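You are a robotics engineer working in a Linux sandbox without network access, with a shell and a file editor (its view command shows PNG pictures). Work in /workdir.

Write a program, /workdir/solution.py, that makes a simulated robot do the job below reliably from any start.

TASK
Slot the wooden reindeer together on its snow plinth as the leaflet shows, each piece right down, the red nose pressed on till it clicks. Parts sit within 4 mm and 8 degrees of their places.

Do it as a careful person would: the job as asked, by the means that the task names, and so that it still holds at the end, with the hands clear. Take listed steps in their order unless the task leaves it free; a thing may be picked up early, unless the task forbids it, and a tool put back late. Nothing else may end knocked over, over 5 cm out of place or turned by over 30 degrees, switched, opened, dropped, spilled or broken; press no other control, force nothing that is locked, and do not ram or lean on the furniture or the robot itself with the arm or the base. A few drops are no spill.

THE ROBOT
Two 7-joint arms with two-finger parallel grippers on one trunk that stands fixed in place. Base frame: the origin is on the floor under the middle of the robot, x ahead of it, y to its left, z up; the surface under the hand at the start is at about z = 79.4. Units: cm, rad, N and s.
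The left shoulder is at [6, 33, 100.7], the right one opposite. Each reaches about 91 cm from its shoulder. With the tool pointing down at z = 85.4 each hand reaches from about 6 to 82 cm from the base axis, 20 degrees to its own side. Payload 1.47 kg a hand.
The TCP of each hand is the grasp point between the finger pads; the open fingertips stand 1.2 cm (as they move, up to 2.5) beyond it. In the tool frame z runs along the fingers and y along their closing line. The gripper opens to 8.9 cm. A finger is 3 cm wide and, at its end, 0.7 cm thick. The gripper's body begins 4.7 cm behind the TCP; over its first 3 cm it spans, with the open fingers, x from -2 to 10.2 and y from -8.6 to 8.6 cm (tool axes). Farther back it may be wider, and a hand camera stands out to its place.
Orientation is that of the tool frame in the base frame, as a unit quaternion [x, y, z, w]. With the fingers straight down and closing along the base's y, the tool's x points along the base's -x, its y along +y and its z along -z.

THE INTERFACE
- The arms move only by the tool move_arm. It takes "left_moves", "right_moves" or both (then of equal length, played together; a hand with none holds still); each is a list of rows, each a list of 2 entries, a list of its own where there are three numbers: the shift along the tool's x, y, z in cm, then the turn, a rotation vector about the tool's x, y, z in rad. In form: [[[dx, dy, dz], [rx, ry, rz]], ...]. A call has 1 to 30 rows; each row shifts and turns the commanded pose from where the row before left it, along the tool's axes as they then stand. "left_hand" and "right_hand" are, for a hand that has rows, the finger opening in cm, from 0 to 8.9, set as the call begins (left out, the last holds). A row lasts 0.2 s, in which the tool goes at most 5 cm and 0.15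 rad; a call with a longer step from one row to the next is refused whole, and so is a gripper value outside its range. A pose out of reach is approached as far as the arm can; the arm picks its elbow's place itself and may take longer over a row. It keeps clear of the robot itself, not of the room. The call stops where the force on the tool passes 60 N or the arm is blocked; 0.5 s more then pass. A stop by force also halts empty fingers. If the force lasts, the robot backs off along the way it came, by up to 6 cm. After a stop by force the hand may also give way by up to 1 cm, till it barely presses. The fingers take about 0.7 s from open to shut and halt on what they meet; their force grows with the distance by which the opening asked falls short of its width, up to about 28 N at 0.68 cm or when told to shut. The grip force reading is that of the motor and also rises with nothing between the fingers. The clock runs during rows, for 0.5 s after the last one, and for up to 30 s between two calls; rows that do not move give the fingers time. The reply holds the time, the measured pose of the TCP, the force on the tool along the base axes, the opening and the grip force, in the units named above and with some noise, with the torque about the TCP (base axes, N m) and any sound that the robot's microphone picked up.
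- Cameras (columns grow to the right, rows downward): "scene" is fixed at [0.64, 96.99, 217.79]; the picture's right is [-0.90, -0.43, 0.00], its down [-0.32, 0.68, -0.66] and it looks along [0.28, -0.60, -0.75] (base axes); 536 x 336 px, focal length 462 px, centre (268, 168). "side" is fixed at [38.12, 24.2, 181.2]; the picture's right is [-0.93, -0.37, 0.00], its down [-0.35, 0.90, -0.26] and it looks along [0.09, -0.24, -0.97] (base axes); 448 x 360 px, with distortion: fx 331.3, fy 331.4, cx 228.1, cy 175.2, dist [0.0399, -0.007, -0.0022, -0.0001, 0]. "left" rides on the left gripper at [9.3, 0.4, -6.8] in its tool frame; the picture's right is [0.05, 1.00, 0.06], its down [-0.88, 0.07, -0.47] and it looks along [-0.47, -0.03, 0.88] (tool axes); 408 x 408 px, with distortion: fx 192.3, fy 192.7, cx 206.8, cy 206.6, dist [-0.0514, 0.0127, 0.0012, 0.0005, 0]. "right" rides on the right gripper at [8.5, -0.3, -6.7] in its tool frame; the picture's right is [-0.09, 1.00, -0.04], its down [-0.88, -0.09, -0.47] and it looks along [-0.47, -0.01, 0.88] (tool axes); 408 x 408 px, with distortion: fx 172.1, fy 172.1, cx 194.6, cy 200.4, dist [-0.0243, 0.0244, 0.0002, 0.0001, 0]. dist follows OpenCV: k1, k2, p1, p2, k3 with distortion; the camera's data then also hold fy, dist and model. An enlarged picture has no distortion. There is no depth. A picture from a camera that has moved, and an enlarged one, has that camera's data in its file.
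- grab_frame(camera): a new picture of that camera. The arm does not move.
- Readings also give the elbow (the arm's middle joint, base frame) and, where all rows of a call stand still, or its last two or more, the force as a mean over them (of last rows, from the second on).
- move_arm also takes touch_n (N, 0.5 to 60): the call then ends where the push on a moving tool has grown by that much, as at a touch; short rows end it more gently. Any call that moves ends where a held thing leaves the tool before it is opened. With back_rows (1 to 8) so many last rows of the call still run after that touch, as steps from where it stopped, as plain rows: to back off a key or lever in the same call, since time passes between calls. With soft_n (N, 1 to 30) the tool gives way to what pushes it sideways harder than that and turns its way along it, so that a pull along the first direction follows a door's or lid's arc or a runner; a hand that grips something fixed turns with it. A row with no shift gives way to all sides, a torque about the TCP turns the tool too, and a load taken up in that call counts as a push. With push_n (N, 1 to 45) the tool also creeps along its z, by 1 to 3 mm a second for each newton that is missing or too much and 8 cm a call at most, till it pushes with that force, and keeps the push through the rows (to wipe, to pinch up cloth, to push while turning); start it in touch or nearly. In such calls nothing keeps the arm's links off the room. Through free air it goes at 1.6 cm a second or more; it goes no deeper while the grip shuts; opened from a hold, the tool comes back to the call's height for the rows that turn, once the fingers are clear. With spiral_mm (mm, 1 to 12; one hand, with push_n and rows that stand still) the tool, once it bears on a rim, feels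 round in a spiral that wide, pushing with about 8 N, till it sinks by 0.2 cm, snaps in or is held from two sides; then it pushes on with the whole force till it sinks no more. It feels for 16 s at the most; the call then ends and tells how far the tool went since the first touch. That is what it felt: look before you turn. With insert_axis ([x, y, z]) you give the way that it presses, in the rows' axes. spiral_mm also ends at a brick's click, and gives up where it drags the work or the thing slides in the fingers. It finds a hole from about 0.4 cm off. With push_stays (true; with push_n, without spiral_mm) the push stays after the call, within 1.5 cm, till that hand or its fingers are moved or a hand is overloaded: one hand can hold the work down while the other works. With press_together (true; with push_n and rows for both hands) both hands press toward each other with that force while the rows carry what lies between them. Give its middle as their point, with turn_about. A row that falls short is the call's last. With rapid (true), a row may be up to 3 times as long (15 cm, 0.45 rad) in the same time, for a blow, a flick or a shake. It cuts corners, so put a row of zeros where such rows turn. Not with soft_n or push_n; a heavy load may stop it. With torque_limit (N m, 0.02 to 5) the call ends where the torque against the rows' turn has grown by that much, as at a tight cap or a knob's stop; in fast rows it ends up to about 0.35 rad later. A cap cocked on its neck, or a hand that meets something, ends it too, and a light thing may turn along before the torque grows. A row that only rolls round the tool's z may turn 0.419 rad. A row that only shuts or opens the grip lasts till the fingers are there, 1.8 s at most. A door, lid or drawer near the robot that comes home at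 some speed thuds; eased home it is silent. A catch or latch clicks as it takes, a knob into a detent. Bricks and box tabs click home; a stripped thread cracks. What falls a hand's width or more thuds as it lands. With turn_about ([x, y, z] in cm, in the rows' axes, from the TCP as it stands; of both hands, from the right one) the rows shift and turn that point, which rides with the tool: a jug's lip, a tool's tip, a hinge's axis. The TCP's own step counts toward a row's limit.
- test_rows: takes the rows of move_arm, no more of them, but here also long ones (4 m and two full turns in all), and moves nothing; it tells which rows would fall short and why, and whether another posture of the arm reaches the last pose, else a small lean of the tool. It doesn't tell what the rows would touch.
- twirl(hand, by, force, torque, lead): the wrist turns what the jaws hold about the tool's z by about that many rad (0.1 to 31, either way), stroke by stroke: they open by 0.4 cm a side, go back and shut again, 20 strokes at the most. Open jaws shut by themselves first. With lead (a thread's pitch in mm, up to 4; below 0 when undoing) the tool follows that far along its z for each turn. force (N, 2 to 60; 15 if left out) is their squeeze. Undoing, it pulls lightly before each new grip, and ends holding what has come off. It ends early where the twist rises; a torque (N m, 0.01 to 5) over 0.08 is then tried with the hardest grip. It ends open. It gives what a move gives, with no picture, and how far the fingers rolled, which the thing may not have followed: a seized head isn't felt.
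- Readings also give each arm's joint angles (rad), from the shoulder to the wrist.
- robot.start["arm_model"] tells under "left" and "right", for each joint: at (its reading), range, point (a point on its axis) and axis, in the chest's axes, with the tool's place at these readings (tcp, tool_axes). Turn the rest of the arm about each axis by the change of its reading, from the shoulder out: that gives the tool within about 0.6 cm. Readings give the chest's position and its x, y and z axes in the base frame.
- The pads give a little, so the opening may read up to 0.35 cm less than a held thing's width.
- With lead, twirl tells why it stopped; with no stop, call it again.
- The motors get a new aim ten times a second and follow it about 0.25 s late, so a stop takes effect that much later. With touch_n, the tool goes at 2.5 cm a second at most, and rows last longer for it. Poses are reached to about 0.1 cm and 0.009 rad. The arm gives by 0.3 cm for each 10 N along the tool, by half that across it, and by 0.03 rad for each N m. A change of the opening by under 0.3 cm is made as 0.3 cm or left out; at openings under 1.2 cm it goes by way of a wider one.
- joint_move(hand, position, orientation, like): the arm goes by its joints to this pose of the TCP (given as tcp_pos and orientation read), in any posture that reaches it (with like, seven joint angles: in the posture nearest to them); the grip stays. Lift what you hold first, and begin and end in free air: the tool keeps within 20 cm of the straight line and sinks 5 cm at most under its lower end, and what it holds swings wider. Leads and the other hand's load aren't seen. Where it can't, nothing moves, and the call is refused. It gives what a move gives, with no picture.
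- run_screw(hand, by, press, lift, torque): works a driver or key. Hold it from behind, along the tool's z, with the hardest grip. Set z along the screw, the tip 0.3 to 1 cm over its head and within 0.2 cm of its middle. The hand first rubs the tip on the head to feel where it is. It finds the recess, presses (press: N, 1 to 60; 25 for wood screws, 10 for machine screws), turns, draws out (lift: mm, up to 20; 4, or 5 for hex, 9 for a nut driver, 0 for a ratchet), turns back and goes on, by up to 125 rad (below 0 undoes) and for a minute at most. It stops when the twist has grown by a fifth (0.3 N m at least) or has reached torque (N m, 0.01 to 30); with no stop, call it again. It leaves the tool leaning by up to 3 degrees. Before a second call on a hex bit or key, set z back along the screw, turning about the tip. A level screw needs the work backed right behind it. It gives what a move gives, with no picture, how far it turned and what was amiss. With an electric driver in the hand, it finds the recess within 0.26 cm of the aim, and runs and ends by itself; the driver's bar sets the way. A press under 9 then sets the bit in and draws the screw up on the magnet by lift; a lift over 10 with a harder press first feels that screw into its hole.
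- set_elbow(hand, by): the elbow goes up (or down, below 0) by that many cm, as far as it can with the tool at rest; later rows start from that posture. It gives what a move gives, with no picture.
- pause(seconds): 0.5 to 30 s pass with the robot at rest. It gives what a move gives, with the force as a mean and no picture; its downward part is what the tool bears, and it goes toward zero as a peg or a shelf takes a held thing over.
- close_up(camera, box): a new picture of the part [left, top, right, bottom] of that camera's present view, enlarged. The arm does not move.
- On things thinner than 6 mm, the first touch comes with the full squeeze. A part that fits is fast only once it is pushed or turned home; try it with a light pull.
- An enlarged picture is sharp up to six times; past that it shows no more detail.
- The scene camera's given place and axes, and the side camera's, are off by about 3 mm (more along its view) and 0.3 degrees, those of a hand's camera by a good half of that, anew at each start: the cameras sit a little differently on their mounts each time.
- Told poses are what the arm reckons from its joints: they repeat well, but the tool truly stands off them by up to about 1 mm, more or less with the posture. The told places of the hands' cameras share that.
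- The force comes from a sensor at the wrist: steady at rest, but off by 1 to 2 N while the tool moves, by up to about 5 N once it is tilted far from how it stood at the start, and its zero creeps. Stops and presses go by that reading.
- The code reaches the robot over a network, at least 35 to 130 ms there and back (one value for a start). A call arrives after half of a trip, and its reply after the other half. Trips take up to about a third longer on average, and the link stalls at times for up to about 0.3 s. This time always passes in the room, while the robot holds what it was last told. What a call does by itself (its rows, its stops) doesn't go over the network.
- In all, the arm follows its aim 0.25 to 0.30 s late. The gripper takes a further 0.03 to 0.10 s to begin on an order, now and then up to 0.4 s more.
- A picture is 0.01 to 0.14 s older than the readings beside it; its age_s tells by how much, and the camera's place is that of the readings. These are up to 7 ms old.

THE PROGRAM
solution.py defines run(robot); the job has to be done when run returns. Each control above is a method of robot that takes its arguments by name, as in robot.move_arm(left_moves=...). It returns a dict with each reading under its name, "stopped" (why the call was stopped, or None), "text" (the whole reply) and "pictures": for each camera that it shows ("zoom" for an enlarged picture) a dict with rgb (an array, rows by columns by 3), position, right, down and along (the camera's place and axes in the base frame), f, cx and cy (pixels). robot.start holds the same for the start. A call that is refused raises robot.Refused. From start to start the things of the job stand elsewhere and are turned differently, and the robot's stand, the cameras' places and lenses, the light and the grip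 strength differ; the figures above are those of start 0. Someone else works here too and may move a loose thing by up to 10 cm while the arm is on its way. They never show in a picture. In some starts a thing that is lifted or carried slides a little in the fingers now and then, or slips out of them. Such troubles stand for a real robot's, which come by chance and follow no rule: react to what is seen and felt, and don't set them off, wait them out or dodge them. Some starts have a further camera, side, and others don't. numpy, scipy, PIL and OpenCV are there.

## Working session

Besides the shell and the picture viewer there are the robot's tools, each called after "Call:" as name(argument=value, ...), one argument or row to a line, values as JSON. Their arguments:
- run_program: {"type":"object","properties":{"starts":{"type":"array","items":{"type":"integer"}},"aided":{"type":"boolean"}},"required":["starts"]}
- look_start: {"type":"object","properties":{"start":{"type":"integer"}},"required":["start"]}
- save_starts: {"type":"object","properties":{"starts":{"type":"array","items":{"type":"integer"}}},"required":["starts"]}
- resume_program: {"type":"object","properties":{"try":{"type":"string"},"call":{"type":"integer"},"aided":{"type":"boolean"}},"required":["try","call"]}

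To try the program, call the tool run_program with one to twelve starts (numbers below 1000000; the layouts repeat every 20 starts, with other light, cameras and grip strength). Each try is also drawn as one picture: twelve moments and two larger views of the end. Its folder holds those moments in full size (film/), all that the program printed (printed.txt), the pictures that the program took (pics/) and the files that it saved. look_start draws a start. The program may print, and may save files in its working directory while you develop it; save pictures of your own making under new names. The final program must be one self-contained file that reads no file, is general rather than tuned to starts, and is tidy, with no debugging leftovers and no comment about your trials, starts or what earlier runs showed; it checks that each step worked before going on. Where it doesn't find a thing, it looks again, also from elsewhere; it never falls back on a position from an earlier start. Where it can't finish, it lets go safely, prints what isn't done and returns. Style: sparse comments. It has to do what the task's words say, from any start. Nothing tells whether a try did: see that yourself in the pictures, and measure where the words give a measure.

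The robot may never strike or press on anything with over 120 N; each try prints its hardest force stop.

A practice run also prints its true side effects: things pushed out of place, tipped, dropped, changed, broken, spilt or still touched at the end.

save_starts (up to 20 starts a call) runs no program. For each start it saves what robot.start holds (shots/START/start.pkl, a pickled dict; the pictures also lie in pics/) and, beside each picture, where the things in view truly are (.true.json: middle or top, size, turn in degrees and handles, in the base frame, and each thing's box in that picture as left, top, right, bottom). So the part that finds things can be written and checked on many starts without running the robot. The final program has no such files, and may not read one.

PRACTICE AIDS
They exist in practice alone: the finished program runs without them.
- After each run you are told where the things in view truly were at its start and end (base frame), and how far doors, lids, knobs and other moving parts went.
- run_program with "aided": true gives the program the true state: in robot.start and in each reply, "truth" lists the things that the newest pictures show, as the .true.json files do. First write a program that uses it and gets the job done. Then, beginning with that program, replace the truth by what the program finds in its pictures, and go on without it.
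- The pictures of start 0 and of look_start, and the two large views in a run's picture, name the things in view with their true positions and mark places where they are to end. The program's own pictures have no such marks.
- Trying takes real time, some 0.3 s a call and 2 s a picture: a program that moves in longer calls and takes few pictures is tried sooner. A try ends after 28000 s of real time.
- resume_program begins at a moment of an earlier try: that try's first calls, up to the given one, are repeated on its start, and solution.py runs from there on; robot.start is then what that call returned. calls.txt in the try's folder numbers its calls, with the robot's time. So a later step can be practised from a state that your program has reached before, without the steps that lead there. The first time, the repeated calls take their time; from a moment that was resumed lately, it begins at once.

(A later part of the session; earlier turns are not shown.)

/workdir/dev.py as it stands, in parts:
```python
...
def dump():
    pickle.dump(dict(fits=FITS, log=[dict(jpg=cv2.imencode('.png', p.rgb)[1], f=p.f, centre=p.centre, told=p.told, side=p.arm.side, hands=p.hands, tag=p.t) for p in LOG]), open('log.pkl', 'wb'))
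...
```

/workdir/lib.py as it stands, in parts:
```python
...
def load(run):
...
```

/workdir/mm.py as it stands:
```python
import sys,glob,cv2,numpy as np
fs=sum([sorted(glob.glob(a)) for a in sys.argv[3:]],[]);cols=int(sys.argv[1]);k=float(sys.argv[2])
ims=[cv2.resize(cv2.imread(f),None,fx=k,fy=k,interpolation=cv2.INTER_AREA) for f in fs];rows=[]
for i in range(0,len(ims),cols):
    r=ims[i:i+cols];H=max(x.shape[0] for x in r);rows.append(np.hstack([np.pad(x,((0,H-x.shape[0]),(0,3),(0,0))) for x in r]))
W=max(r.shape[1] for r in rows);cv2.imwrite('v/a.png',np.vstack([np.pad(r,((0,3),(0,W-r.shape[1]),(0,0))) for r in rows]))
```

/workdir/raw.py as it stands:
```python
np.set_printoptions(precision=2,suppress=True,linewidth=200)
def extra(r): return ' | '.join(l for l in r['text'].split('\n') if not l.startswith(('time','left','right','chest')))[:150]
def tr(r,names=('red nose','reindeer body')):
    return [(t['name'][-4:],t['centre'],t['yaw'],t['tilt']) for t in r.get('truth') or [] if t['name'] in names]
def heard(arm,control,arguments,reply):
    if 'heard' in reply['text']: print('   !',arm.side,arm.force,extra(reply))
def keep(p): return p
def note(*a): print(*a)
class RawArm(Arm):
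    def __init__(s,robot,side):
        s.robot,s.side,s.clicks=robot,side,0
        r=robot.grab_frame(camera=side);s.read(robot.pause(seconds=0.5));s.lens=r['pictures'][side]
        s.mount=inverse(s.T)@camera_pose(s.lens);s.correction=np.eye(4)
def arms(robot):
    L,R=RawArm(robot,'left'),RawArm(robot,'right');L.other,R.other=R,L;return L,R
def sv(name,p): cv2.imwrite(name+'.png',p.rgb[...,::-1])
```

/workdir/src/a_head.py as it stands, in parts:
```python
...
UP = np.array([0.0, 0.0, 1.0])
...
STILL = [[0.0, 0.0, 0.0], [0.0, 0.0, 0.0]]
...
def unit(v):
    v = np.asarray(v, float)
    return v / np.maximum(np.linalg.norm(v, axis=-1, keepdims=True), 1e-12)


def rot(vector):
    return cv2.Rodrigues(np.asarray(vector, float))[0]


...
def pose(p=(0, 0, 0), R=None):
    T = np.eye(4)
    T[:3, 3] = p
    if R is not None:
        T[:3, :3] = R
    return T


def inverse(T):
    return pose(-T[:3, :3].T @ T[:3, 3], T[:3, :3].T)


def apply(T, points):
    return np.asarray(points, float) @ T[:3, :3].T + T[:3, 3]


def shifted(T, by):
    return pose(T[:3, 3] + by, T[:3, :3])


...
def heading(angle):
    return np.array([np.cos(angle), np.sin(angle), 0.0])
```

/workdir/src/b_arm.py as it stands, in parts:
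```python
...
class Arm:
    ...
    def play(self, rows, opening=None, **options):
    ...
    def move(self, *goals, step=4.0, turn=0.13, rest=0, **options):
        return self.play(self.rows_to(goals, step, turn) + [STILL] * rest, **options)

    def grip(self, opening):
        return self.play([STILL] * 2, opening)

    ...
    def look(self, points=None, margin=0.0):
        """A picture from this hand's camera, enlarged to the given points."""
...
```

```bash
cd /workdir && cat > x1.py <<'E'
def run(robot):
    L,R=arms(robot)
    u=heading(np.radians(-97));v=np.cross(UP,u)
    T0=shifted(R.T,.18*u-.08*v);c=apply(T0,[0.78,0,1.9])
    for a in (0,40,-25,-45,-52,-60):
        T=pose(c,rot(UP*np.radians(a)))@pose(-c)@T0
        R.move(shifted(R.T,UP*2.5),shifted(T,UP*2.5),shifted(T,UP*1.3),rest=2)
        R.move(T,step=.2,rest=2)
        print('at',a,R.force,tr(robot.grab_frame(camera='right')))
        R.play([STILL]*5,push_n=13)
        print('  ',(R.T[:3,3]-T[:3,3])@np.c_[u,v,UP],R.force,L.force)
        if R.clicks: return
E
cat src/a_head.py src/c_pic.py src/b_arm.py raw.py x1.py > solution.py
```

```text
(no output)
```

Call:
resume_program(
  try="010_start3",
  call=159,
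  aided=true,
)

```text
start 3: the program ran to its end; ended at 269 s after 28 calls; force stops 0; side effects: deer body is still touched; deer nose is still touched; picture: runs/019_start3/film.png
truly, at the start (base frame, cm): pair of legs middle [64.3, 23.5, 78.8], turned 93.0 degrees; pair of legs middle [64.6, 15.8, 78.8], turned 157.0 degrees; reindeer rib middle [55.6, 26.7, 76.1], turned 95.0 degrees; reindeer rib middle [54.2, 17.4, 76.1], turned 89.0 degrees; red saddle middle [47.9, 21.8, 76.4], turned 83.0 degrees; white tail middle [42.0, -17.5, 76.0], turned 83.0 degrees; pair of ears middle [41.9, -29.8, 75.1], turned 77.0 degrees; pair of antlers middle [49.9, -26.1, 77.9], turned 83.0 degrees; reindeer body middle [59.7, -27.7, 78.8], turned -97.0 degrees; red nose middle [36.8, -12.6, 73.5], turned 140.0 degrees; reindeer board middle [53.2, -3.7, 73.7], turned -97.0 degrees; snow plinth middle [57.6, -3.3, 74.3], turned -97.0 degrees; reindeer leaflet middle [83.2, -9.9, 85.3], turned -103.0 degrees
truly, at the end (base frame, cm): pair of legs middle [58.3, 1.5, 79.4], turned 173.0 degrees; pair of legs middle [57.1, -8.2, 79.4], turned 173.0 degrees; reindeer rib middle [55.6, 26.7, 76.1], turned 95.0 degrees; reindeer rib middle [54.2, 17.4, 76.1], turned 89.0 degrees; red saddle middle [47.9, 21.8, 76.4], turned 83.0 degrees; white tail middle [42.0, -17.5, 76.0], turned 83.0 degrees; pair of ears middle [41.9, -29.9, 75.1], turned 77.0 degrees; pair of antlers middle [49.9, -26.1, 77.9], turned 83.0 degrees; reindeer body middle [57.4, -6.1, 86.4], turned -97.0 degrees; red nose middle [56.2, -16.1, 91.6], turned 163.0 degrees; snow plinth middle [57.7, -3.3, 74.3], turned -97.0 degrees; reindeer board middle [53.3, -3.7, 73.7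], turned -97.0 degrees; reindeer leaflet middle [83.2, -9.9, 85.3], turned -103.0 degrees; beeswax candle middle [73.9, -52.8, 77.6], turned -125.0 degrees
at 0 [-0.5  0.1 -0.6] [('body', [57.3, -6.3, 86.4], -98.0, 0), ('nose', [55.9, -16.1, 91.6], -137.0, 1)]
   [-0.11  0.15 -0.14] [-1.7 -2.3 14.2] [-0.7  2.7 12. ]
at 40 [-0.2  0.4 -0.2] [('body', [57.3, -6.3, 86.4], -98.0, 0), ('nose', [55.9, -16.1, 91.6], -97.0, 1)]
   [-0.11  0.07 -0.14] [-1.3 -0.9 12.6] [-0.4  2.1 11.9]
at -25 [-0.6  0.   0. ] [('body', [57.3, -6.3, 86.4], -98.0, 0), ('nose', [55.9, -16.1, 91.6], -162.0, 1)]
   [-0.12  0.17 -0.15] [-1.6 -1.9 12.8] [ 0.   1.6 11.8]
at -45 [-2.4 -2.9 12.6] [('body', [57.4, -6.1, 86.4], -97.0, 2), ('nose', [56.1, -16.2, 92.2], 178.0, 2)]
   [0.   0.07 0.45] [-2.5 -3.1 11.9] [ 0.1  2.  11.6]
at -52 [-0.3 -0.9 -0.6] [('body', [57.3, -6.2, 86.4], -97.0, 0), ('nose', [55.9, -16.1, 91.7], 171.0, 6)]
   [-0.14  0.13 -0.15] [-2.6 -2.1 12.4] [-0.7  1.8 11.6]
at -60 [-0.7 -0.2 -0.6] [('body', [57.3, -6.2, 86.4], -97.0, 0), ('nose', [56.0, -16.1, 91.7], 163.0, 6)]
   [-0.08  0.27 -0.11] [-2.3 -2.1 13.3] [ 0.4  1.4 12.1]
```

```bash
cd /workdir && cat > x1.py <<'E'
import pickle
def run(robot):
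    L,R=arms(robot)
    R.move(shifted(R.T,-.05*UP));R.grip(2.8);R.move(shifted(R.T,UP*9))
    g=tr(robot.grab_frame(camera='left'));print(g)
    u=heading(np.radians(g[0][2]));v=np.cross(UP,u);c=np.array(g[1][1])
    out=[]
    for way,far in ((unit(-v-.5*u+.12*UP),20),(unit(-v-.15*u+.05*UP),18)):
        E=L.eye;s=unit(c-E[:3,3]);Rr=rot(unit(np.cross(s,-way))*np.arccos(s@-way)*.8)@E[:3,:3]
        L.move(pose(c+way*far,Rr)@inverse(L.mount),rest=2)
        p=L.look((c-u-UP*.7)[None],2.8);out.append(dict(rgb=p.rgb,T=p.T,f=p.f,centre=p.centre));sv('m_%d'%len(out),p)
    pickle.dump(out,open('p.pkl','wb'))
E
cat src/a_head.py src/c_pic.py src/b_arm.py raw.py x1.py > solution.py; grep -E " 234\." runs/010_start1/calls.txt
```

```text
158 234.2 s move_arm
```

Call:
resume_program(
  try="010_start3",
  call=154,
  aided=true,
)

```text
start 3: the program ran to its end; ended at 233 s after 12 calls; force stops 0; side effects: none; picture: runs/020_start3/film.png
truly, at the start (base frame, cm): pair of legs middle [64.3, 23.5, 78.8], turned 93.0 degrees; pair of legs middle [64.6, 15.8, 78.8], turned 157.0 degrees; reindeer rib middle [55.6, 26.7, 76.1], turned 95.0 degrees; reindeer rib middle [54.2, 17.4, 76.1], turned 89.0 degrees; red saddle middle [47.9, 21.8, 76.4], turned 83.0 degrees; white tail middle [42.0, -17.5, 76.0], turned 83.0 degrees; pair of ears middle [41.9, -29.8, 75.1], turned 77.0 degrees; pair of antlers middle [49.9, -26.1, 77.9], turned 83.0 degrees; reindeer body middle [59.7, -27.7, 78.8], turned -97.0 degrees; red nose middle [36.8, -12.6, 73.5], turned 140.0 degrees; reindeer board middle [53.2, -3.7, 73.7], turned -97.0 degrees; snow plinth middle [57.6, -3.3, 74.3], turned -97.0 degrees; reindeer leaflet middle [83.2, -9.9, 85.3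], turned -103.0 degrees
truly, at the end (base frame, cm): pair of legs middle [58.2, 1.6, 79.4], turned 173.0 degrees; pair of legs middle [57.0, -8.2, 79.4], turned 173.0 degrees; reindeer rib middle [55.6, 26.7, 76.1], turned 95.0 degrees; reindeer rib middle [54.2, 17.4, 76.1], turned 89.0 degrees; red saddle middle [47.9, 21.8, 76.4], turned 83.0 degrees; white tail middle [42.0, -17.5, 76.0], turned 83.0 degrees; pair of ears middle [41.9, -29.8, 75.1], turned 77.0 degrees; pair of antlers middle [49.9, -26.1, 77.9], turned 83.0 degrees; reindeer body middle [57.3, -6.1, 86.5], turned -97.0 degrees; red nose middle [56.1, -16.0, 91.6], turned -137.0 degrees; reindeer board middle [53.2, -3.7, 73.7], turned -97.0 degrees; snow plinth middle [57.6, -3.3, 74.3], turned -97.0 degrees; reindeer leaflet middle [83.2, -9.9, 85.3], turned -103.0 degrees
[('body', [57.3, -6.1, 86.5], -97.0, 0), ('nose', [56.1, -16.0, 91.6], -137.0, 0)]
```

Call:
resume_program(
  try="010_start1",
  call=158,
  aided=true,
)

```text
start 1: the program ran to its end; ended at 244 s after 12 calls; force stops 0; side effects: none; picture: runs/021_start1/film.png
truly, at the start (base frame, cm): pair of legs middle [68.8, 27.5, 78.1], turned 6.0 degrees; pair of legs middle [65.3, 14.4, 78.1], turned 20.0 degrees; reindeer rib middle [57.5, 29.1, 75.3], turned 68.0 degrees; reindeer rib middle [56.3, 16.7, 75.3], turned 76.0 degrees; red saddle middle [48.8, 24.6, 75.6], turned 76.0 degrees; white tail middle [37.8, -14.8, 75.2], turned 76.0 degrees; pair of ears middle [36.3, -27.3, 74.3], turned 82.0 degrees; pair of antlers middle [46.8, -24.3, 77.1], turned 77.0 degrees; reindeer body middle [54.7, -27.4, 78.1], turned -104.0 degrees; red nose middle [41.3, -4.1, 73.5], turned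 -19.0 degrees; reindeer leaflet middle [82.1, -14.4, 84.7], turned -121.0 degrees; snow plinth middle [55.6, -2.2, 73.5], turned -104.0 degrees; reindeer board middle [51.1, -2.1, 72.9], turned -104.0 degrees; brass candle cup middle [55.6, -53.4, 74.2], turned -157.0 degrees; beeswax candle middle [66.6, -59.5, 77.1], turned -157.0 degrees; brass candle cup middle [59.3, -61.8, 74.2], turned -91.0 degrees
truly, at the end (base frame, cm): pair of legs middle [56.8, 2.9, 78.7], turned -14.0 degrees; pair of legs middle [54.4, -6.9, 78.7], turned -14.0 degrees; reindeer rib middle [57.5, 29.1, 75.3], turned 68.0 degrees; reindeer rib middle [56.3, 16.7, 75.3], turned 76.0 degrees; red saddle middle [48.8, 24.6, 75.6], turned 76.0 degrees; white tail middle [37.8, -14.8, 75.2], turned 76.0 degrees; pair of ears middle [36.3, -27.3, 74.3], turned 82.0 degrees; pair of antlers middle [46.8, -24.3, 77.1], turned 77.0 degrees; reindeer body middle [55.0, -4.8, 85.9], turned -104.0 degrees; red nose middle [52.6, -14.8, 91.1], turned -9.0 degrees; reindeer board middle [51.1, -2.1, 72.9], turned -104.0 degrees; snow plinth middle [55.6, -2.0, 73.5], turned -104.0 degrees; reindeer leaflet middle [82.1, -14.4, 84.7], turned -121.0 degrees
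[('body', [55.0, -4.8, 85.9], -104.0, 0), ('nose', [52.6, -14.8, 91.1], -9.0, 0)]
```

```bash
cd /workdir && python3 mm.py 4 1.0 'runs/020_start3/m_*.png' 'runs/021_start1/m_*.png'
```

```text
(no output)
```

View /workdir/v/a.png

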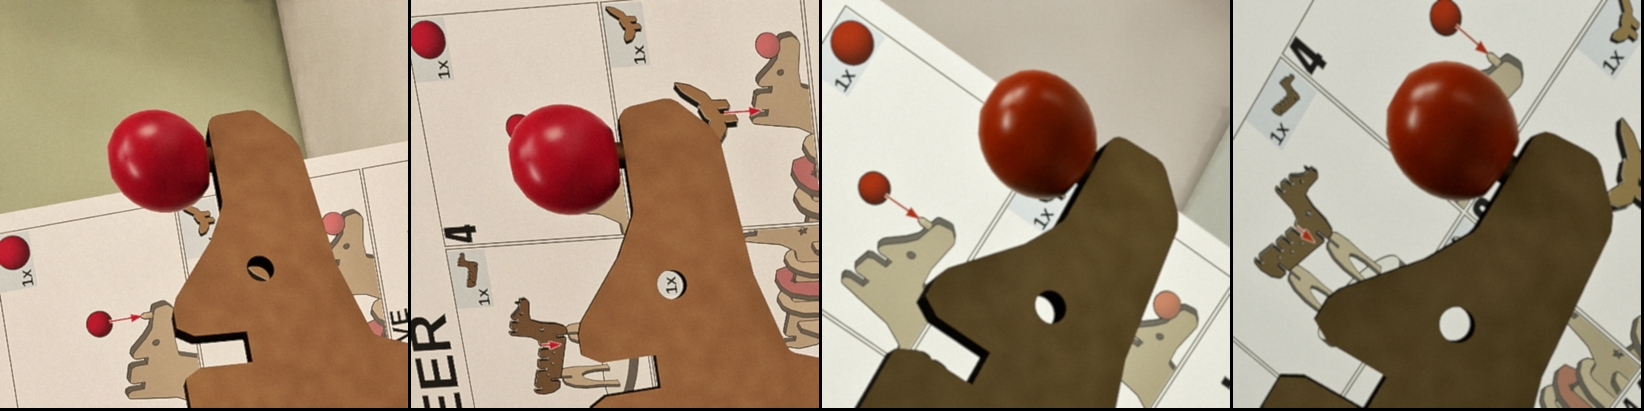

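```bash
cd /workdir && cat > x1.py <<'E'
def run(robot):
    L,R=arms(robot)
    u=heading(np.radians(-104));v=np.cross(UP,u)
    T0=shifted(R.T,.15*u);c=apply(T0,[0.05,0,1.9])
    for a in (45,30,15,8,0):
        T=pose(c,rot(UP*np.radians(a)))@pose(-c)@T0
        R.move(shifted(R.T,UP*.5),shifted(T,UP*.3),rest=2)
        R.move(T,step=.2,rest=2)
        print('at',a,R.force,tr(robot.grab_frame(camera='right')))
        R.play([STILL]*5,push_n=13)
        print('  ',(R.T[:3,3]-T[:3,3])@np.c_[u,v,UP],R.force,L.force)
        if R.clicks: break
    print(tr(robot.grab_frame(camera='right')))
    for i in range(8):
        R.play([[[0,0,-.15],[0,0,0]],STILL,STILL]);print((R.T[:3,3]-T[:3,3])[2].round(2),R.force)
    print(tr(robot.grab_frame(camera='right')))
E
cat src/a_head.py src/c_pic.py src/b_arm.py raw.py x1.py > solution.py
```

```text
(no output)
```

Call:
resume_program(
  try="010_start1",
  call=165,
  aided=true,
)

```text
start 1: the program ran to its end; ended at 274 s after 26 calls; force stops 0; side effects: deer body is still touched; deer nose is still touched; picture: runs/022_start1/film.png
truly, at the start (base frame, cm): pair of legs middle [68.8, 27.5, 78.1], turned 6.0 degrees; pair of legs middle [65.3, 14.4, 78.1], turned 20.0 degrees; reindeer rib middle [57.5, 29.1, 75.3], turned 68.0 degrees; reindeer rib middle [56.3, 16.7, 75.3], turned 76.0 degrees; red saddle middle [48.8, 24.6, 75.6], turned 76.0 degrees; white tail middle [37.8, -14.8, 75.2], turned 76.0 degrees; pair of ears middle [36.3, -27.3, 74.3], turned 82.0 degrees; pair of antlers middle [46.8, -24.3, 77.1], turned 77.0 degrees; reindeer body middle [54.7, -27.4, 78.1], turned -104.0 degrees; red nose middle [41.3, -4.1, 73.5], turned -19.0 degrees; reindeer leaflet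 middle [82.1, -14.4, 84.7], turned -121.0 degrees; snow plinth middle [55.6, -2.2, 73.5], turned -104.0 degrees; reindeer board middle [51.1, -2.1, 72.9], turned -104.0 degrees; brass candle cup middle [55.6, -53.4, 74.2], turned -157.0 degrees; beeswax candle middle [66.6, -59.5, 77.1], turned -157.0 degrees; brass candle cup middle [59.3, -61.8, 74.2], turned -91.0 degrees
truly, at the end (base frame, cm): pair of legs middle [57.0, 2.6, 78.7], turned -14.0 degrees; pair of legs middle [54.4, -7.2, 78.9], turned -14.0 degrees; reindeer rib middle [57.5, 29.1, 75.3], turned 68.0 degrees; reindeer rib middle [56.3, 16.7, 75.3], turned 76.0 degrees; red saddle middle [48.8, 24.6, 75.6], turned 76.0 degrees; white tail middle [37.8, -14.8, 75.2], turned 76.0 degrees; pair of ears middle [36.3, -27.3, 74.3], turned 82.0 degrees; pair of antlers middle [46.8, -24.3, 77.1], turned 77.0 degrees; reindeer body middle [55.0, -5.1, 86.0], turned -105.0 degrees; red nose middle [52.4, -14.9, 91.3], turned 6.0 degrees; snow plinth middle [55.7, -2.3, 73.5], turned -104.0 degrees; reindeer board middle [51.1, -2.1, 72.9], turned -104.0 degrees; reindeer leaflet middle [82.1, -14.4, 84.7], turned -121.0 degrees; brass candle cup middle [55.6, -53.4, 74.2], turned -157.0 degrees
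at 45 [-0.4 -0.8  3.8] [('body', [55.0, -4.9, 85.9], -104.0, 0), ('nose', [52.6, -14.9, 91.3], 36.0, 1)]
   [-0.12  0.16  0.13] [-1.7 -3.1 12.5] [-0.5  3.5 12.5]
at 30 [-0.1 -1.4  7.5] [('body', [55.0, -4.9, 85.9], -104.0, 0), ('nose', [52.5, -14.9, 91.1], 20.0, 0)]
   [-0.04  0.09 -0.08] [-0.8 -2.4 12.8] [-0.1  2.6 12.4]
at 15 [ 0.4 -0.2  4.3] [('body', [55.0, -5.0, 85.9], -104.0, 0), ('nose', [52.4, -14.9, 91.1], 6.0, 0)]
   ! right [-0.4 -1.3 13. ] heard: snap
   [-0.02 -0.03 -0.21] [-0.4 -1.3 13. ] [-0.1  2.  12. ]
[('body', [55.0, -4.9, 85.9], -104.0, 0), ('nose', [52.5, -14.9, 90.9], 6.0, 0)]
-0.19 [ 0.  -1.   9.5]
-0.18 [ 0.  -1.1  8.1]
-0.17 [ 0.8 -0.8  4.3]
-0.15 [1.6 0.4 2.4]
-0.13 [1.1 0.3 0.4]
-0.05 [ 1.   2.2 -2.8]
0.07 [ 1.5  3.5 -3.6]
0.19 [ 1.1  3.5 -3.4]
[('body', [55.0, -5.1, 86.0], -105.0, 1), ('nose', [52.4, -14.9, 91.3], 6.0, 1)]
```

```bash
cd /workdir && python3 - <<'E'
import pickle
for r in ('009_start5','009_start1','009_start3','008_start5','008_start3'):
    d=pickle.load(open(f'runs/{r}/log.pkl','rb'));print(r)
    for k,F in enumerate(d['fits']):
        t=[(x['name'][-4:],x['centre'],x['yaw'],x['tilt']) for x in F.get('truth') or [] if x['name'] in('red nose','reindeer body')]
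        if len(t)==2 and 13<k<21: print(' ',k,F['t'],t)
E
sed -n 68,78p runs/009_start5/notes.txt | cut -c1-200; python3 - <<'E'
import json,glob
for s in range(40):
    o={}
    for f in glob.glob(f'/workdir/shots/{s}/pics/*.true.json'):
        j=json.load(open(f)); j=j if isinstance(j,list) else j.get('things',j)
        for t in j:
            if t['name'] in('red nose','snow plinth'): o[t['name']]=t
    if len(o)==2: print(s,'rel yaw',(o['red nose']['yaw']-o['snow plinth']['yaw'])%360,'tilt',o['red nose']['tilt'],end=' | ')
E
```

```text
009_start5
  14 211.9 [('body', [44.4, -7.5, 96.8], -98.0, 0), ('nose', [25.4, -13.0, 83.5], -179.0, 0)]
  15 229.7 [('body', [44.4, -7.5, 96.8], -98.0, 0), ('nose', [43.0, -17.4, 105.0], 173.0, 0)]
  16 231.6 [('body', [44.4, -7.5, 96.8], -98.0, 0), ('nose', [43.0, -17.4, 103.7], 173.0, 1)]
  17 236.3 [('body', [44.4, -7.4, 96.8], -98.0, 1), ('nose', [43.0, -17.4, 102.3], 173.0, 1)]
  18 238.3 [('body', [44.4, -7.4, 96.8], -98.0, 1), ('nose', [43.0, -17.5, 102.2], 173.0, 0)]
  19 240.2 [('body', [44.4, -7.4, 96.8], -98.0, 1), ('nose', [43.0, -17.5, 102.1], 173.0, 1)]
  20 242.2 [('body', [44.4, -7.3, 96.8], -98.0, 2), ('nose', [43.1, -17.5, 102.0], 173.0, 1)]
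009_start1
  14 219.5 [('body', [55.0, -6.1, 85.9], -104.0, 0), ('nose', [41.3, -4.1, 73.5], -19.0, 0)]
  15 237.1 [('body', [55.0, -6.1, 85.9], -104.0, 0), ('nose', [52.7, -15.9, 93.6], -31.0, 1)]
  16 238.9 [('body', [55.0, -6.1, 85.9], -104.0, 0), ('nose', [52.6, -16.0, 92.4], -31.0, 0)]
  17 243.5 [('body', [55.1, -6.0, 85.9], -104.0, 1), ('nose', [52.6, -16.0, 91.0], -31.0, 0)]
  18 245.6 [('body', [55.1, -5.9, 85.9], -104.0, 2), ('nose', [52.6, -16.0, 90.9], -32.0, 0)]
  19 247.5 [('body', [55.1, -5.9, 86.0], -104.0, 3), ('nose', [52.6, -16.1, 90.6], -32.0, 0)]
  20 249.5 [('body', [55.2, -5.5, 86.1], -104.0, 8), ('nose', [52.6, -16.0, 89.8], -32.0, 0)]
009_start3
008_start5
008_start3
  14 244.6 [('body', [57.3, -6.0, 86.5], -97.0, 0), ('nose', [36.8, -12.6, 73.5], 140.0, 0)]
  15 258.4 [('body', [57.3, -6.0, 86.5], -97.0, 0), ('nose', [36.8, -12.6, 73.5], 140.0, 0)]
  16 270.6 [('body', [57.3, -6.0, 86.5], -97.0, 0), ('nose', [36.8, -12.6, 73.5], 140.0, 0)]
  17 272.4 [('body', [57.3, -6.0, 86.5], -97.0, 0), ('nose', [36.8, -12.6, 73.5], 140.0, 0)]
  18 283.8 [('body', [57.3, -6.0, 86.5], -97.0, 0), ('nose', [36.8, -12.6, 73.5], 140.0, 0)]
  19 295.4 [('body', [57.3, -6.0, 86.5], -97.0, 0), ('nose', [36.8, -12.6, 73.5], 140.0, 0)]
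  20 312.2 [('body', [57.3, -6.0, 86.5], -97.0, 0), ('nose', [36.8, -12.6, 73.5], 140.0, 0)]
 231.6 measure nose #16 [('nose', 32, 0.88), ('body', 66, 0.95), ('nose', 14, 0.7), ('body', 155, 0.95)] [-0.03 -0.01  0.02 -0.    0.   -0.  ] [array([ 0.01, -0.03,  0.03, -0.06,  0.09,  0.02])] [ 0.0
 236.3    ! right move_arm [-0.1 -0.5  1.5] stopped in row 13 (right hand): touch
 236.3 first touch [ 0.04 -0.    0.19  0.09  0.04  0.25]
 236.3 measure nose #17 [('nose', 32, 0.88), ('body', 57, 0.95), ('nose', 14, 0.7), ('body', 133, 0.98)] [ 0.   -0.01 -0.02  0.    0.    0.  ] [array([-0.12,  0.01, -0.  , -0.14,  0.27,  0.02])] [ 0. 
 238.3 push 3 [-0.2 -1.1  2.8] [ 0.02 -0.11  0.18 -0.25 -0.19 -0.26] 
 238.3 measure nose #18 [('nose', 32, 0.91), ('body', 58, 0.95), ('nose', 14, 0.7), ('body', 132, 0.99)] [ 0.01 -0.01  0.02 -0.    0.    0.  ] [array([-0.01,  0.  ,  0.03, -0.09,  0.32,  0.01])] [ 0. 
 238.3 [([43.0, -17.5, 102.2], 173.0, 0)] [([44.4, -7.4, 96.8], -98.0, 1)] [([44.8, -4.7, 83.5], -98.0, 0)]
 240.2    ! right move_arm [-0.5 -2.1  5.3] heard: snap
 240.2 push 6 [-0.5 -2.1  5.3] [-0.05 -0.15  0.09 -0.5  -0.19 -0.27]  -48.79, 124.5]|right joints allow a turn about the tool's z of: [4.014, -2.967]|chest position: [-0.01, 0.0, 100.69]|chest axes: [
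 240.2 measure nose #19 [('nose', 34, 0.91), ('body', 58, 0.95), ('nose', 15, 0.75), ('body', 132, 0.97)] [ 0.02  0.04 -0.01 -0.   -0.    0.  ] [array([-0.06, -0.03,  0.01, -0.03,  0.28, -0.05])] [0. 
 240.2 [([43.0, -17.5, 102.1], 173.0, 1)] [([44.4, -7.4, 96.8], -98.0, 1)] [([44.8, -4.7, 83.5], -98.0, 0)]
0 rel yaw 322.0 tilt 0 | 1 rel yaw 85.0 tilt 0 | 2 rel yaw 78.0 tilt 0 | 3 rel yaw 237.0 tilt 0 | 4 rel yaw 63.0 tilt 0 | 5 rel yaw 280.0 tilt 0 | 6 rel yaw 128.0 tilt 0 | 7 rel yaw 295.0 tilt 0 | 8 rel yaw 219.0 tilt 0 | 9 rel yaw 1.0 tilt 0 | 10 rel yaw 0.0 tilt 0 | 11 rel yaw 261.0 tilt 0 | 12 rel yaw 77.0 tilt 0 | 13 rel yaw 90.0 tilt 0 | 14 rel yaw 262.0 tilt 122 | 15 rel yaw 288.0 tilt 0 | 16 rel yaw 151.0 tilt 0 | 17 rel yaw 305.0 tilt 0 | 18 rel yaw 179.0 tilt 0 | 19 rel yaw 213.0 tilt 0 | 20 rel yaw 322.0 tilt 0 | 21 rel yaw 85.0 tilt 0 | 22 rel yaw 78.0 tilt 0 | 23 rel yaw 237.0 tilt 0 | 24 rel yaw 63.0 tilt 0 | 25 rel yaw 280.0 tilt 0 | 26 rel yaw 128.0 tilt 0 | 27 rel yaw 295.0 tilt 0 | 28 rel yaw 219.0 tilt 0 | 29 rel yaw 1.0 tilt 0 | 30 rel yaw 0.0 tilt 0 | 31 rel yaw 261.0 tilt 0 | 32 rel yaw 77.0 tilt 0 | 33 rel yaw 90.0 tilt 0 | 34 rel yaw 11.0 tilt 180 | 35 rel yaw 288.0 tilt 0 | 36 rel yaw 151.0 tilt 0 | 37 rel yaw 305.0 tilt 0 | 38 rel yaw 179.0 tilt 0 | 39 rel yaw 213.0 tilt 0 | 
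```

```bash
cd /workdir && cat > x1.py <<'E'
def run(robot):
    L,R=arms(robot)
    u=heading(np.radians(-97));v=np.cross(UP,u)
    T0=shifted(R.T,.2*u-.1*v)
    R.move(shifted(R.T,UP*.3),shifted(T0,UP*.3),T0,step=.2,rest=2)
    R.play([STILL]*5,push_n=13)
    for d in [1]*8+[-8]+[-1]*15:
        f=R.T[:3,:3].T@(R.force*[1,1,0])*0.012
        R.play([[[f[0],f[1],0],[0,0,0]]]+[[[0,0,0],[0,0,np.sign(d)*np.radians(5)]]]*2*abs(d)+[STILL]*2,push_n=13,turn_about=[0.78,0,1.9])
        print(R.T[2,3].round(2),R.force,tr(robot.grab_frame(camera='right'))[1:])
        if R.clicks: return
E
cat src/a_head.py src/c_pic.py src/b_arm.py raw.py x1.py > solution.py
```

```text
(no output)
```

Call:
resume_program(
  try="010_start3",
  call=159,
  aided=true,
)

```text
start 3: the program ran to its end; ended at 282 s after 54 calls; force stops 0; side effects: deer body is still touched; deer nose is still touched; picture: runs/023_start3/film.png
truly, at the start (base frame, cm): pair of legs middle [64.3, 23.5, 78.8], turned 93.0 degrees; pair of legs middle [64.6, 15.8, 78.8], turned 157.0 degrees; reindeer rib middle [55.6, 26.7, 76.1], turned 95.0 degrees; reindeer rib middle [54.2, 17.4, 76.1], turned 89.0 degrees; red saddle middle [47.9, 21.8, 76.4], turned 83.0 degrees; white tail middle [42.0, -17.5, 76.0], turned 83.0 degrees; pair of ears middle [41.9, -29.8, 75.1], turned 77.0 degrees; pair of antlers middle [49.9, -26.1, 77.9], turned 83.0 degrees; reindeer body middle [59.7, -27.7, 78.8], turned -97.0 degrees; red nose middle [36.8, -12.6, 73.5], turned 140.0 degrees; reindeer board middle [53.2, -3.7, 73.7], turned -97.0 degrees; snow plinth middle [57.6, -3.3, 74.3], turned -97.0 degrees; reindeer leaflet middle [83.2, -9.9, 85.3], turned -103.0 degrees
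truly, at the end (base frame, cm): pair of legs middle [58.3, 1.5, 79.4], turned 173.0 degrees; pair of legs middle [57.0, -8.3, 79.4], turned 173.0 degrees; reindeer rib middle [55.6, 26.7, 76.1], turned 95.0 degrees; reindeer rib middle [54.2, 17.4, 76.1], turned 89.0 degrees; red saddle middle [47.9, 21.8, 76.4], turned 83.0 degrees; white tail middle [42.0, -17.5, 76.0], turned 83.0 degrees; pair of ears middle [41.9, -29.9, 75.1], turned 77.0 degrees; pair of antlers middle [49.9, -26.1, 77.9], turned 83.0 degrees; reindeer body middle [57.2, -6.2, 86.4], turned -97.0 degrees; red nose middle [56.0, -16.3, 91.9], turned 21.0 degrees; snow plinth middle [57.6, -3.4, 74.3], turned -97.0 degrees; reindeer board middle [53.2, -3.7, 73.7], turned -97.0 degrees; reindeer leaflet middle [83.2, -9.9, 85.3], turned -103.0 degrees; beeswax candle middle [73.9, -52.8, 77.6], turned -125.0 degrees
93.43 [-1.5 -1.7 12.8] [('nose', [56.1, -16.0, 91.5], -146.0, 1)]
93.41 [-1.  -1.7 12.6] [('nose', [56.1, -16.0, 91.5], -156.0, 1)]
93.39 [-1.5 -1.4 12.7] [('nose', [56.1, -16.0, 91.5], -166.0, 1)]
93.39 [-1.2 -1.1 12.4] [('nose', [56.1, -16.0, 91.5], -176.0, 1)]
93.38 [-1.4 -1.1 13.2] [('nose', [56.1, -16.0, 91.5], 174.0, 1)]
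93.39 [-2.3 -1.7 13. ] [('nose', [56.1, -16.1, 91.5], 166.0, 1)]
93.41 [-1.9 -1.2 12.9] [('nose', [56.1, -16.1, 91.5], 156.0, 1)]
93.39 [-0.9 -0.7 12.6] [('nose', [56.1, -16.1, 91.5], 146.0, 1)]
93.37 [-0.7 -1.5 13.5] [('nose', [56.0, -16.0, 91.5], -134.0, 0)]
93.37 [-0.6 -0.5 12.3] [('nose', [56.0, -16.1, 91.5], -124.0, 0)]
93.35 [ 0.  -0.3 12. ] [('nose', [56.0, -16.1, 91.5], -114.0, 1)]
93.38 [ 0.4 -0.7 12.2] [('nose', [55.9, -16.1, 91.5], -104.0, 0)]
93.38 [-0.3 -0.3 13.5] [('nose', [56.0, -16.1, 91.5], -94.0, 1)]
93.38 [-0.5 -0.5 12.4] [('nose', [56.0, -16.1, 91.5], -84.0, 1)]
93.38 [ 0.9 -1.  12.8] [('nose', [56.0, -16.1, 91.5], -73.0, 2)]
93.39 [ 0.5 -1.2 11.8] [('nose', [55.9, -16.1, 91.5], -63.0, 2)]
93.38 [ 0.2 -0.4 12.1] [('nose', [55.9, -16.2, 91.5], -53.0, 1)]
93.37 [ 0.  -0.5 13.3] [('nose', [55.9, -16.1, 91.5], -43.0, 1)]
93.38 [-0.5 -0.5 13. ] [('nose', [55.9, -16.2, 91.5], -33.0, 0)]
93.42 [ 0.9 -0.6 13.1] [('nose', [55.9, -16.1, 91.5], -23.0, 0)]
93.49 [ 0.8 -0.6 13.4] [('nose', [56.0, -16.2, 91.6], -13.0, 1)]
93.64 [ 1.2 -0.8 13.8] [('nose', [56.0, -16.2, 91.6], -3.0, 5)]
93.82 [ 0.9 -1.1 14.8] [('nose', [56.1, -16.2, 91.7], 9.0, 12)]
93.98 [ 0.6 -2.1 13.2] [('nose', [56.0, -16.3, 91.9], 21.0, 14)]
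```

```bash
cd /workdir && cat > x1.py <<'E'
def run(robot):
    L,R=arms(robot)
    g=tr(robot.grab_frame(camera='right'));print(g)
    u=heading(np.radians(g[0][2]));v=np.cross(UP,u)
    R.grip(2.8);R.move(shifted(R.T,UP*4));R.grip(0)
    c=np.array(tr(robot.grab_frame(camera='right'))[1][1])
    T=pose(c+UP*3.3,R.T[:3,:3])
    R.move(shifted(T,UP),rest=2);R.move(shifted(T,-.4*UP),step=.2,touch_n=3)
    for f in (4,7,10,20,30):
        L.play([STILL]*4,push_n=max(12,f),push_stays=True)
        R.play([STILL]*5,push_n=f)
        print(f,(R.T[:3,3]-T[:3,3])@np.c_[u,v,UP],R.force,L.force,tr(robot.grab_frame(camera='right')))
        if R.clicks: return
E
cat src/a_head.py src/c_pic.py src/b_arm.py raw.py x1.py > solution.py
```

```text
(no output)
```

Call:
resume_program(
  try="010_start1",
  call=165,
  aided=true,
)

```text
start 1: the program ran to its end; ended at 262 s after 17 calls; force stops 0; side effects: deer body is still touched; deer nose is still touched; picture: runs/024_start1/film.png
truly, at the start (base frame, cm): pair of legs middle [68.8, 27.5, 78.1], turned 6.0 degrees; pair of legs middle [65.3, 14.4, 78.1], turned 20.0 degrees; reindeer rib middle [57.5, 29.1, 75.3], turned 68.0 degrees; reindeer rib middle [56.3, 16.7, 75.3], turned 76.0 degrees; red saddle middle [48.8, 24.6, 75.6], turned 76.0 degrees; white tail middle [37.8, -14.8, 75.2], turned 76.0 degrees; pair of ears middle [36.3, -27.3, 74.3], turned 82.0 degrees; pair of antlers middle [46.8, -24.3, 77.1], turned 77.0 degrees; reindeer body middle [54.7, -27.4, 78.1], turned -104.0 degrees; red nose middle [41.3, -4.1, 73.5], turned -19.0 degrees; reindeer leaflet middle [82.1, -14.4, 84.7], turned -121.0 degrees; snow plinth middle [55.6, -2.2, 73.5], turned -104.0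 degrees; reindeer board middle [51.1, -2.1, 72.9], turned -104.0 degrees; brass candle cup middle [55.6, -53.4, 74.2], turned -157.0 degrees; beeswax candle middle [66.6, -59.5, 77.1], turned -157.0 degrees; brass candle cup middle [59.3, -61.8, 74.2], turned -91.0 degrees
truly, at the end (base frame, cm): pair of legs middle [56.9, 2.8, 78.7], turned -14.0 degrees; pair of legs middle [54.5, -7.0, 78.7], turned -14.0 degrees; reindeer rib middle [57.5, 29.1, 75.3], turned 68.0 degrees; reindeer rib middle [56.3, 16.7, 75.3], turned 76.0 degrees; red saddle middle [48.8, 24.6, 75.6], turned 76.0 degrees; white tail middle [37.8, -14.8, 75.2], turned 76.0 degrees; pair of ears middle [36.3, -27.3, 74.3], turned 82.0 degrees; pair of antlers middle [46.8, -24.3, 77.1], turned 77.0 degrees; reindeer body middle [55.0, -4.9, 85.9], turned -104.0 degrees; red nose middle [52.5, -14.9, 91.0], turned -9.0 degrees; snow plinth middle [55.7, -2.0, 73.5], turned -104.0 degrees; reindeer board middle [51.1, -2.1, 72.9], turned -104.0 degrees; reindeer leaflet middle [82.1, -14.4, 84.7], turned -121.0 degrees; brass candle cup middle [55.6, -53.4, 74.2], turned -157.0 degrees
[('body', [55.0, -4.8, 85.9], -104.0, 1), ('nose', [52.5, -14.8, 91.1], -9.0, 0)]
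4 [-0.02  0.09 -0.15] [-0.4 -0.2  3.7] [ 0.3  1.1 12.1] [('body', [55.0, -5.0, 85.9], -104.0, 0), ('nose', [52.5, -14.9, 91.1], -9.0, 1)]
   ! right [-0.6 -0.7  5.8] heard: snap
7 [ 0.02  0.1  -0.25] [-0.6 -0.7  5.8] [ 0.1  1.6 12. ] [('body', [55.0, -4.9, 85.9], -104.0, 0), ('nose', [52.5, -14.9, 91.0], -9.0, 0)]
```

```bash
cd /workdir && python3 - <<'E'
import pickle
for r,k in (('009_start5',19),('010_start1',17),('010_start3',15),('010_start17',15)):
    d=pickle.load(open(f'runs/{r}/log.pkl','rb'));print(r,d['fits'][k]['stretch'])
    for x in d['fits'][k]['truth']:
        if x['name'] in('red nose','reindeer body','pair of legs','snow plinth'): print('  ',x)
E
```

```text
009_start5 [0.96241453 0.98232539]
   {'name': 'pair of legs', 'centre': [45.5, 0.4, 89.1], 'size': [6.2, 0.6, 11.8], 'yaw': -8.0, 'tilt': 1, 'foot_top_z': [83.2, 95.0]}
   {'name': 'pair of legs', 'centre': [44.1, -9.5, 89.1], 'size': [6.2, 0.6, 11.8], 'yaw': 172.0, 'tilt': 1, 'foot_top_z': [83.2, 95.0]}
   {'name': 'reindeer body', 'centre': [44.4, -7.4, 96.8], 'size': [22.2, 0.6, 11.7], 'yaw': -98.0, 'tilt': 1, 'foot_top_z': [90.8, 102.9]}
   {'name': 'red nose', 'centre': [43.0, -17.5, 102.1], 'size': [1.9, 1.9, 1.8], 'yaw': 173.0, 'tilt': 1, 'foot_top_z': [101.2, 103.0]}
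   {'name': 'snow plinth', 'centre': [44.8, -4.7, 83.5], 'size': [20.8, 11.5, 1.8], 'yaw': -98.0, 'tilt': 0, 'foot_top_z': [82.6, 84.4]}
010_start1 [0.97286363 0.91462921]
   {'name': 'pair of legs', 'centre': [56.8, 2.9, 78.7], 'size': [6.2, 0.6, 11.0], 'yaw': -14.0, 'tilt': 0, 'foot_top_z': [73.2, 84.2]}
   {'name': 'pair of legs', 'centre': [54.4, -6.9, 78.7], 'size': [6.2, 0.6, 11.0], 'yaw': -14.0, 'tilt': 0, 'foot_top_z': [73.2, 84.2]}
   {'name': 'reindeer body', 'centre': [55.0, -4.8, 85.9], 'size': [22.4, 0.6, 10.9], 'yaw': -104.0, 'tilt': 0, 'foot_top_z': [80.5, 91.3]}
   {'name': 'red nose', 'centre': [52.5, -14.7, 92.4], 'size': [1.9, 1.9, 1.7], 'yaw': -9.0, 'tilt': 0, 'foot_top_z': [91.6, 93.3]}
   {'name': 'snow plinth', 'centre': [55.6, -2.0, 73.5], 'size': [21.0, 11.7, 1.7], 'yaw': -104.0, 'tilt': 0, 'foot_top_z': [72.6, 74.3]}
010_start3 [0.94576746 0.90374552]
   {'name': 'pair of legs', 'centre': [58.2, 1.6, 79.4], 'size': [6.1, 0.6, 10.8], 'yaw': 173.0, 'tilt': 0, 'foot_top_z': [74.0, 84.8]}
   {'name': 'pair of legs', 'centre': [57.0, -8.2, 79.4], 'size': [6.1, 0.6, 10.8], 'yaw': 173.0, 'tilt': 0, 'foot_top_z': [74.0, 84.8]}
   {'name': 'reindeer body', 'centre': [57.3, -6.1, 86.5], 'size': [21.8, 0.6, 10.7], 'yaw': -97.0, 'tilt': 0, 'foot_top_z': [81.1, 91.8]}
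   {'name': 'red nose', 'centre': [56.0, -15.9, 92.8], 'size': [1.9, 1.9, 1.6], 'yaw': -137.0, 'tilt': 1, 'foot_top_z': [92.0, 93.7]}
   {'name': 'snow plinth', 'centre': [57.6, -3.3, 74.3], 'size': [20.4, 11.4, 1.6], 'yaw': -97.0, 'tilt': 0, 'foot_top_z': [73.5, 75.1]}
010_start17 [1.03605867 1.00808345]
   {'name': 'pair of legs', 'centre': [67.9, 8.5, 86.0], 'size': [6.6, 0.6, 12.1], 'yaw': -13.0, 'tilt': 0, 'foot_top_z': [79.9, 92.0]}
   {'name': 'pair of legs', 'centre': [65.5, -2.0, 86.0], 'size': [6.6, 0.6, 12.1], 'yaw': 167.0, 'tilt': 0, 'foot_top_z': [79.9, 92.0]}
   {'name': 'reindeer body', 'centre': [66.0, 0.3, 93.9], 'size': [23.8, 0.6, 12.0], 'yaw': -103.0, 'tilt': 0, 'foot_top_z': [87.9, 99.9]}
   {'name': 'red nose', 'centre': [63.6, -10.2, 101.0], 'size': [2.1, 2.1, 1.8], 'yaw': -150.0, 'tilt': 1, 'foot_top_z': [100.0, 101.9]}
   {'name': 'snow plinth', 'centre': [66.7, 3.2, 80.2], 'size': [22.3, 12.4, 1.8], 'yaw': -103.0, 'tilt': 0, 'foot_top_z': [79.3, 81.2]}
```

```bash
cd /workdir && cat > x1.py <<'E'
def run(robot):
    L,R=arms(robot)
    g=tr(robot.grab_frame(camera='right'));print(g)
    u=heading(np.radians(g[0][2]));v=np.cross(UP,u);one=g[0][2]<-100
    T0=shifted(R.T,.15*u-(0 if one else .1)*v);c=apply(T0,[0.05 if one else .78,0,1.9]);a=45 if one else -48
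    R.move(shifted(R.T,UP*.4),*[shifted(pose(c,rot(UP*np.radians(a*s)))@pose(-c)@T0,UP*.4) for s in (0,.25,.5,.75,1)],rest=2)
    R.grip(2.8);R.move(shifted(R.T,UP*4));R.grip(0)
    c=np.array(tr(robot.grab_frame(camera='right'))[1][1])
    T=pose(c+UP*3.3,T0[:3,:3])
    R.move(shifted(T,UP),rest=2);R.move(shifted(T,-.4*UP),step=.2,touch_n=3)
    for f in (4,7,10,14,18,24,32):
        L.play([STILL]*4,push_n=max(12,f),push_stays=True)
        R.play([STILL]*5,push_n=f)
        print(f,(R.T[:3,3]-T[:3,3])@np.c_[u,v,UP],R.force,L.force,tr(robot.grab_frame(camera='right')))
        if R.clicks: return
E
cat src/a_head.py src/c_pic.py src/b_arm.py raw.py x1.py > solution.py
```

```text
(no output)
```

Call:
resume_program(
  try="010_start1",
  call=165,
  aided=true,
)

```text
start 1: the program ran to its end; ended at 267 s after 18 calls; force stops 0; side effects: deer body is still touched; deer nose is still touched; picture: runs/025_start1/film.png
truly, at the start (base frame, cm): pair of legs middle [68.8, 27.5, 78.1], turned 6.0 degrees; pair of legs middle [65.3, 14.4, 78.1], turned 20.0 degrees; reindeer rib middle [57.5, 29.1, 75.3], turned 68.0 degrees; reindeer rib middle [56.3, 16.7, 75.3], turned 76.0 degrees; red saddle middle [48.8, 24.6, 75.6], turned 76.0 degrees; white tail middle [37.8, -14.8, 75.2], turned 76.0 degrees; pair of ears middle [36.3, -27.3, 74.3], turned 82.0 degrees; pair of antlers middle [46.8, -24.3, 77.1], turned 77.0 degrees; reindeer body middle [54.7, -27.4, 78.1], turned -104.0 degrees; red nose middle [41.3, -4.1, 73.5], turned -19.0 degrees; reindeer leaflet middle [82.1, -14.4, 84.7], turned -121.0 degrees; snow plinth middle [55.6, -2.2, 73.5], turned -104.0 degrees; reindeer board middle [51.1, -2.1, 72.9], turned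 -104.0 degrees; brass candle cup middle [55.6, -53.4, 74.2], turned -157.0 degrees; beeswax candle middle [66.6, -59.5, 77.1], turned -157.0 degrees; brass candle cup middle [59.3, -61.8, 74.2], turned -91.0 degrees
truly, at the end (base frame, cm): pair of legs middle [57.0, 2.8, 78.7], turned -14.0 degrees; pair of legs middle [54.5, -7.0, 78.7], turned -14.0 degrees; reindeer rib middle [57.5, 29.1, 75.3], turned 68.0 degrees; reindeer rib middle [56.3, 16.7, 75.3], turned 76.0 degrees; red saddle middle [48.8, 24.6, 75.6], turned 76.0 degrees; white tail middle [37.8, -14.8, 75.2], turned 76.0 degrees; pair of ears middle [36.3, -27.3, 74.3], turned 82.0 degrees; pair of antlers middle [46.8, -24.3, 77.1], turned 77.0 degrees; reindeer body middle [55.1, -5.0, 85.9], turned -104.0 degrees; red nose middle [52.6, -14.9, 91.0], turned 35.0 degrees; snow plinth middle [55.7, -2.1, 73.5], turned -104.0 degrees; reindeer board middle [51.1, -2.1, 72.9], turned -104.0 degrees; reindeer leaflet middle [82.1, -14.4, 84.7], turned -121.0 degrees; brass candle cup middle [55.6, -53.4, 74.2], turned -157.0 degrees
[('body', [55.0, -4.8, 85.9], -104.0, 1), ('nose', [52.5, -14.8, 91.1], -9.0, 0)]
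4 [-0.01  0.02 -0.13] [0.  0.3 3.8] [-0.3  0.9 12.1] [('body', [55.0, -5.0, 85.9], -104.0, 0), ('nose', [52.5, -15.0, 91.1], 35.0, 0)]
   ! right [-1.  -0.1  5.9] heard: snap
7 [-0.07  0.07 -0.25] [-1.  -0.1  5.9] [-0.2  1.1 11.9] [('body', [55.1, -5.0, 85.9], -104.0, 0), ('nose', [52.6, -14.9, 91.0], 35.0, 0)]
```

Call:
resume_program(
  try="010_start3",
  call=159,
  aided=true,
)

```text
start 3: the program ran to its end; ended at 267 s after 33 calls; force stops 0; side effects: deer body is still touched; deer nose is still touched; picture: runs/026_start3/film.png
truly, at the start (base frame, cm): pair of legs middle [64.3, 23.5, 78.8], turned 93.0 degrees; pair of legs middle [64.6, 15.8, 78.8], turned 157.0 degrees; reindeer rib middle [55.6, 26.7, 76.1], turned 95.0 degrees; reindeer rib middle [54.2, 17.4, 76.1], turned 89.0 degrees; red saddle middle [47.9, 21.8, 76.4], turned 83.0 degrees; white tail middle [42.0, -17.5, 76.0], turned 83.0 degrees; pair of ears middle [41.9, -29.8, 75.1], turned 77.0 degrees; pair of antlers middle [49.9, -26.1, 77.9], turned 83.0 degrees; reindeer body middle [59.7, -27.7, 78.8], turned -97.0 degrees; red nose middle [36.8, -12.6, 73.5], turned 140.0 degrees; reindeer board middle [53.2, -3.7, 73.7], turned -97.0 degrees; snow plinth middle [57.6, -3.3, 74.3], turned -97.0 degrees; reindeer leaflet middle [83.2, -9.9, 85.3], turned -103.0 degrees
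truly, at the end (base frame, cm): pair of legs middle [58.5, 1.4, 79.4], turned 173.0 degrees; pair of legs middle [57.2, -8.3, 79.3], turned 173.0 degrees; reindeer rib middle [55.6, 26.7, 76.1], turned 95.0 degrees; reindeer rib middle [54.2, 17.4, 76.1], turned 89.0 degrees; red saddle middle [47.9, 21.8, 76.4], turned 83.0 degrees; white tail middle [42.0, -17.5, 76.0], turned 83.0 degrees; pair of ears middle [41.9, -29.9, 75.1], turned 77.0 degrees; pair of antlers middle [49.9, -26.1, 77.9], turned 83.0 degrees; reindeer body middle [57.6, -6.3, 86.4], turned -98.0 degrees; red nose middle [56.4, -16.2, 91.4], turned 176.0 degrees; snow plinth middle [57.7, -3.4, 74.3], turned -97.0 degrees; reindeer board middle [53.3, -3.7, 73.7], turned -97.0 degrees; reindeer leaflet middle [83.2, -9.9, 85.3], turned -103.0 degrees; beeswax candle middle [73.9, -52.8, 77.6], turned -125.0 degrees
[('body', [57.3, -6.1, 86.5], -97.0, 0), ('nose', [56.1, -15.9, 91.6], -137.0, 1)]
4 [-0.04  0.03 -0.04] [-1.  -0.5  4.4] [-1.3  1.4 12. ] [('body', [57.3, -6.2, 86.4], -98.0, 0), ('nose', [56.0, -16.1, 91.5], 176.0, 0)]
7 [-0.08  0.05 -0.05] [-1.1 -0.7  6.5] [-1.2  1.7 12.1] [('body', [57.3, -6.2, 86.4], -98.0, 0), ('nose', [56.0, -16.1, 91.5], 176.0, 0)]
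10 [-0.11  0.1  -0.1 ] [-1.5 -1.   9.6] [-0.9  2.1 12.2] [('body', [57.3, -6.2, 86.4], -98.0, 0), ('nose', [56.1, -16.0, 91.5], 176.0, 0)]
14 [-0.09  0.19 -0.13] [-1.6 -2.3 14.1] [-1.1  2.4 13.5] [('body', [57.4, -6.2, 86.4], -98.0, 1), ('nose', [56.2, -16.1, 91.5], 176.0, 1)]
18 [-0.09  0.21 -0.16] [-1.9 -3.4 19.2] [-1.   4.  17.7] [('body', [57.4, -6.2, 86.4], -98.0, 1), ('nose', [56.2, -16.1, 91.5], 176.0, 1)]
24 [-0.13  0.31 -0.22] [-2.7 -4.6 23.5] [-2.4  6.2 23.5] [('body', [57.5, -6.2, 86.4], -98.0, 1), ('nose', [56.3, -16.1, 91.4], 176.0, 4)]
32 [-0.09  0.34 -0.24] [-2.4 -6.4 31.1] [-4.   9.2 30.8] [('body', [57.6, -6.3, 86.4], -98.0, 2), ('nose', [56.4, -16.2, 91.4], 176.0, 5)]
```

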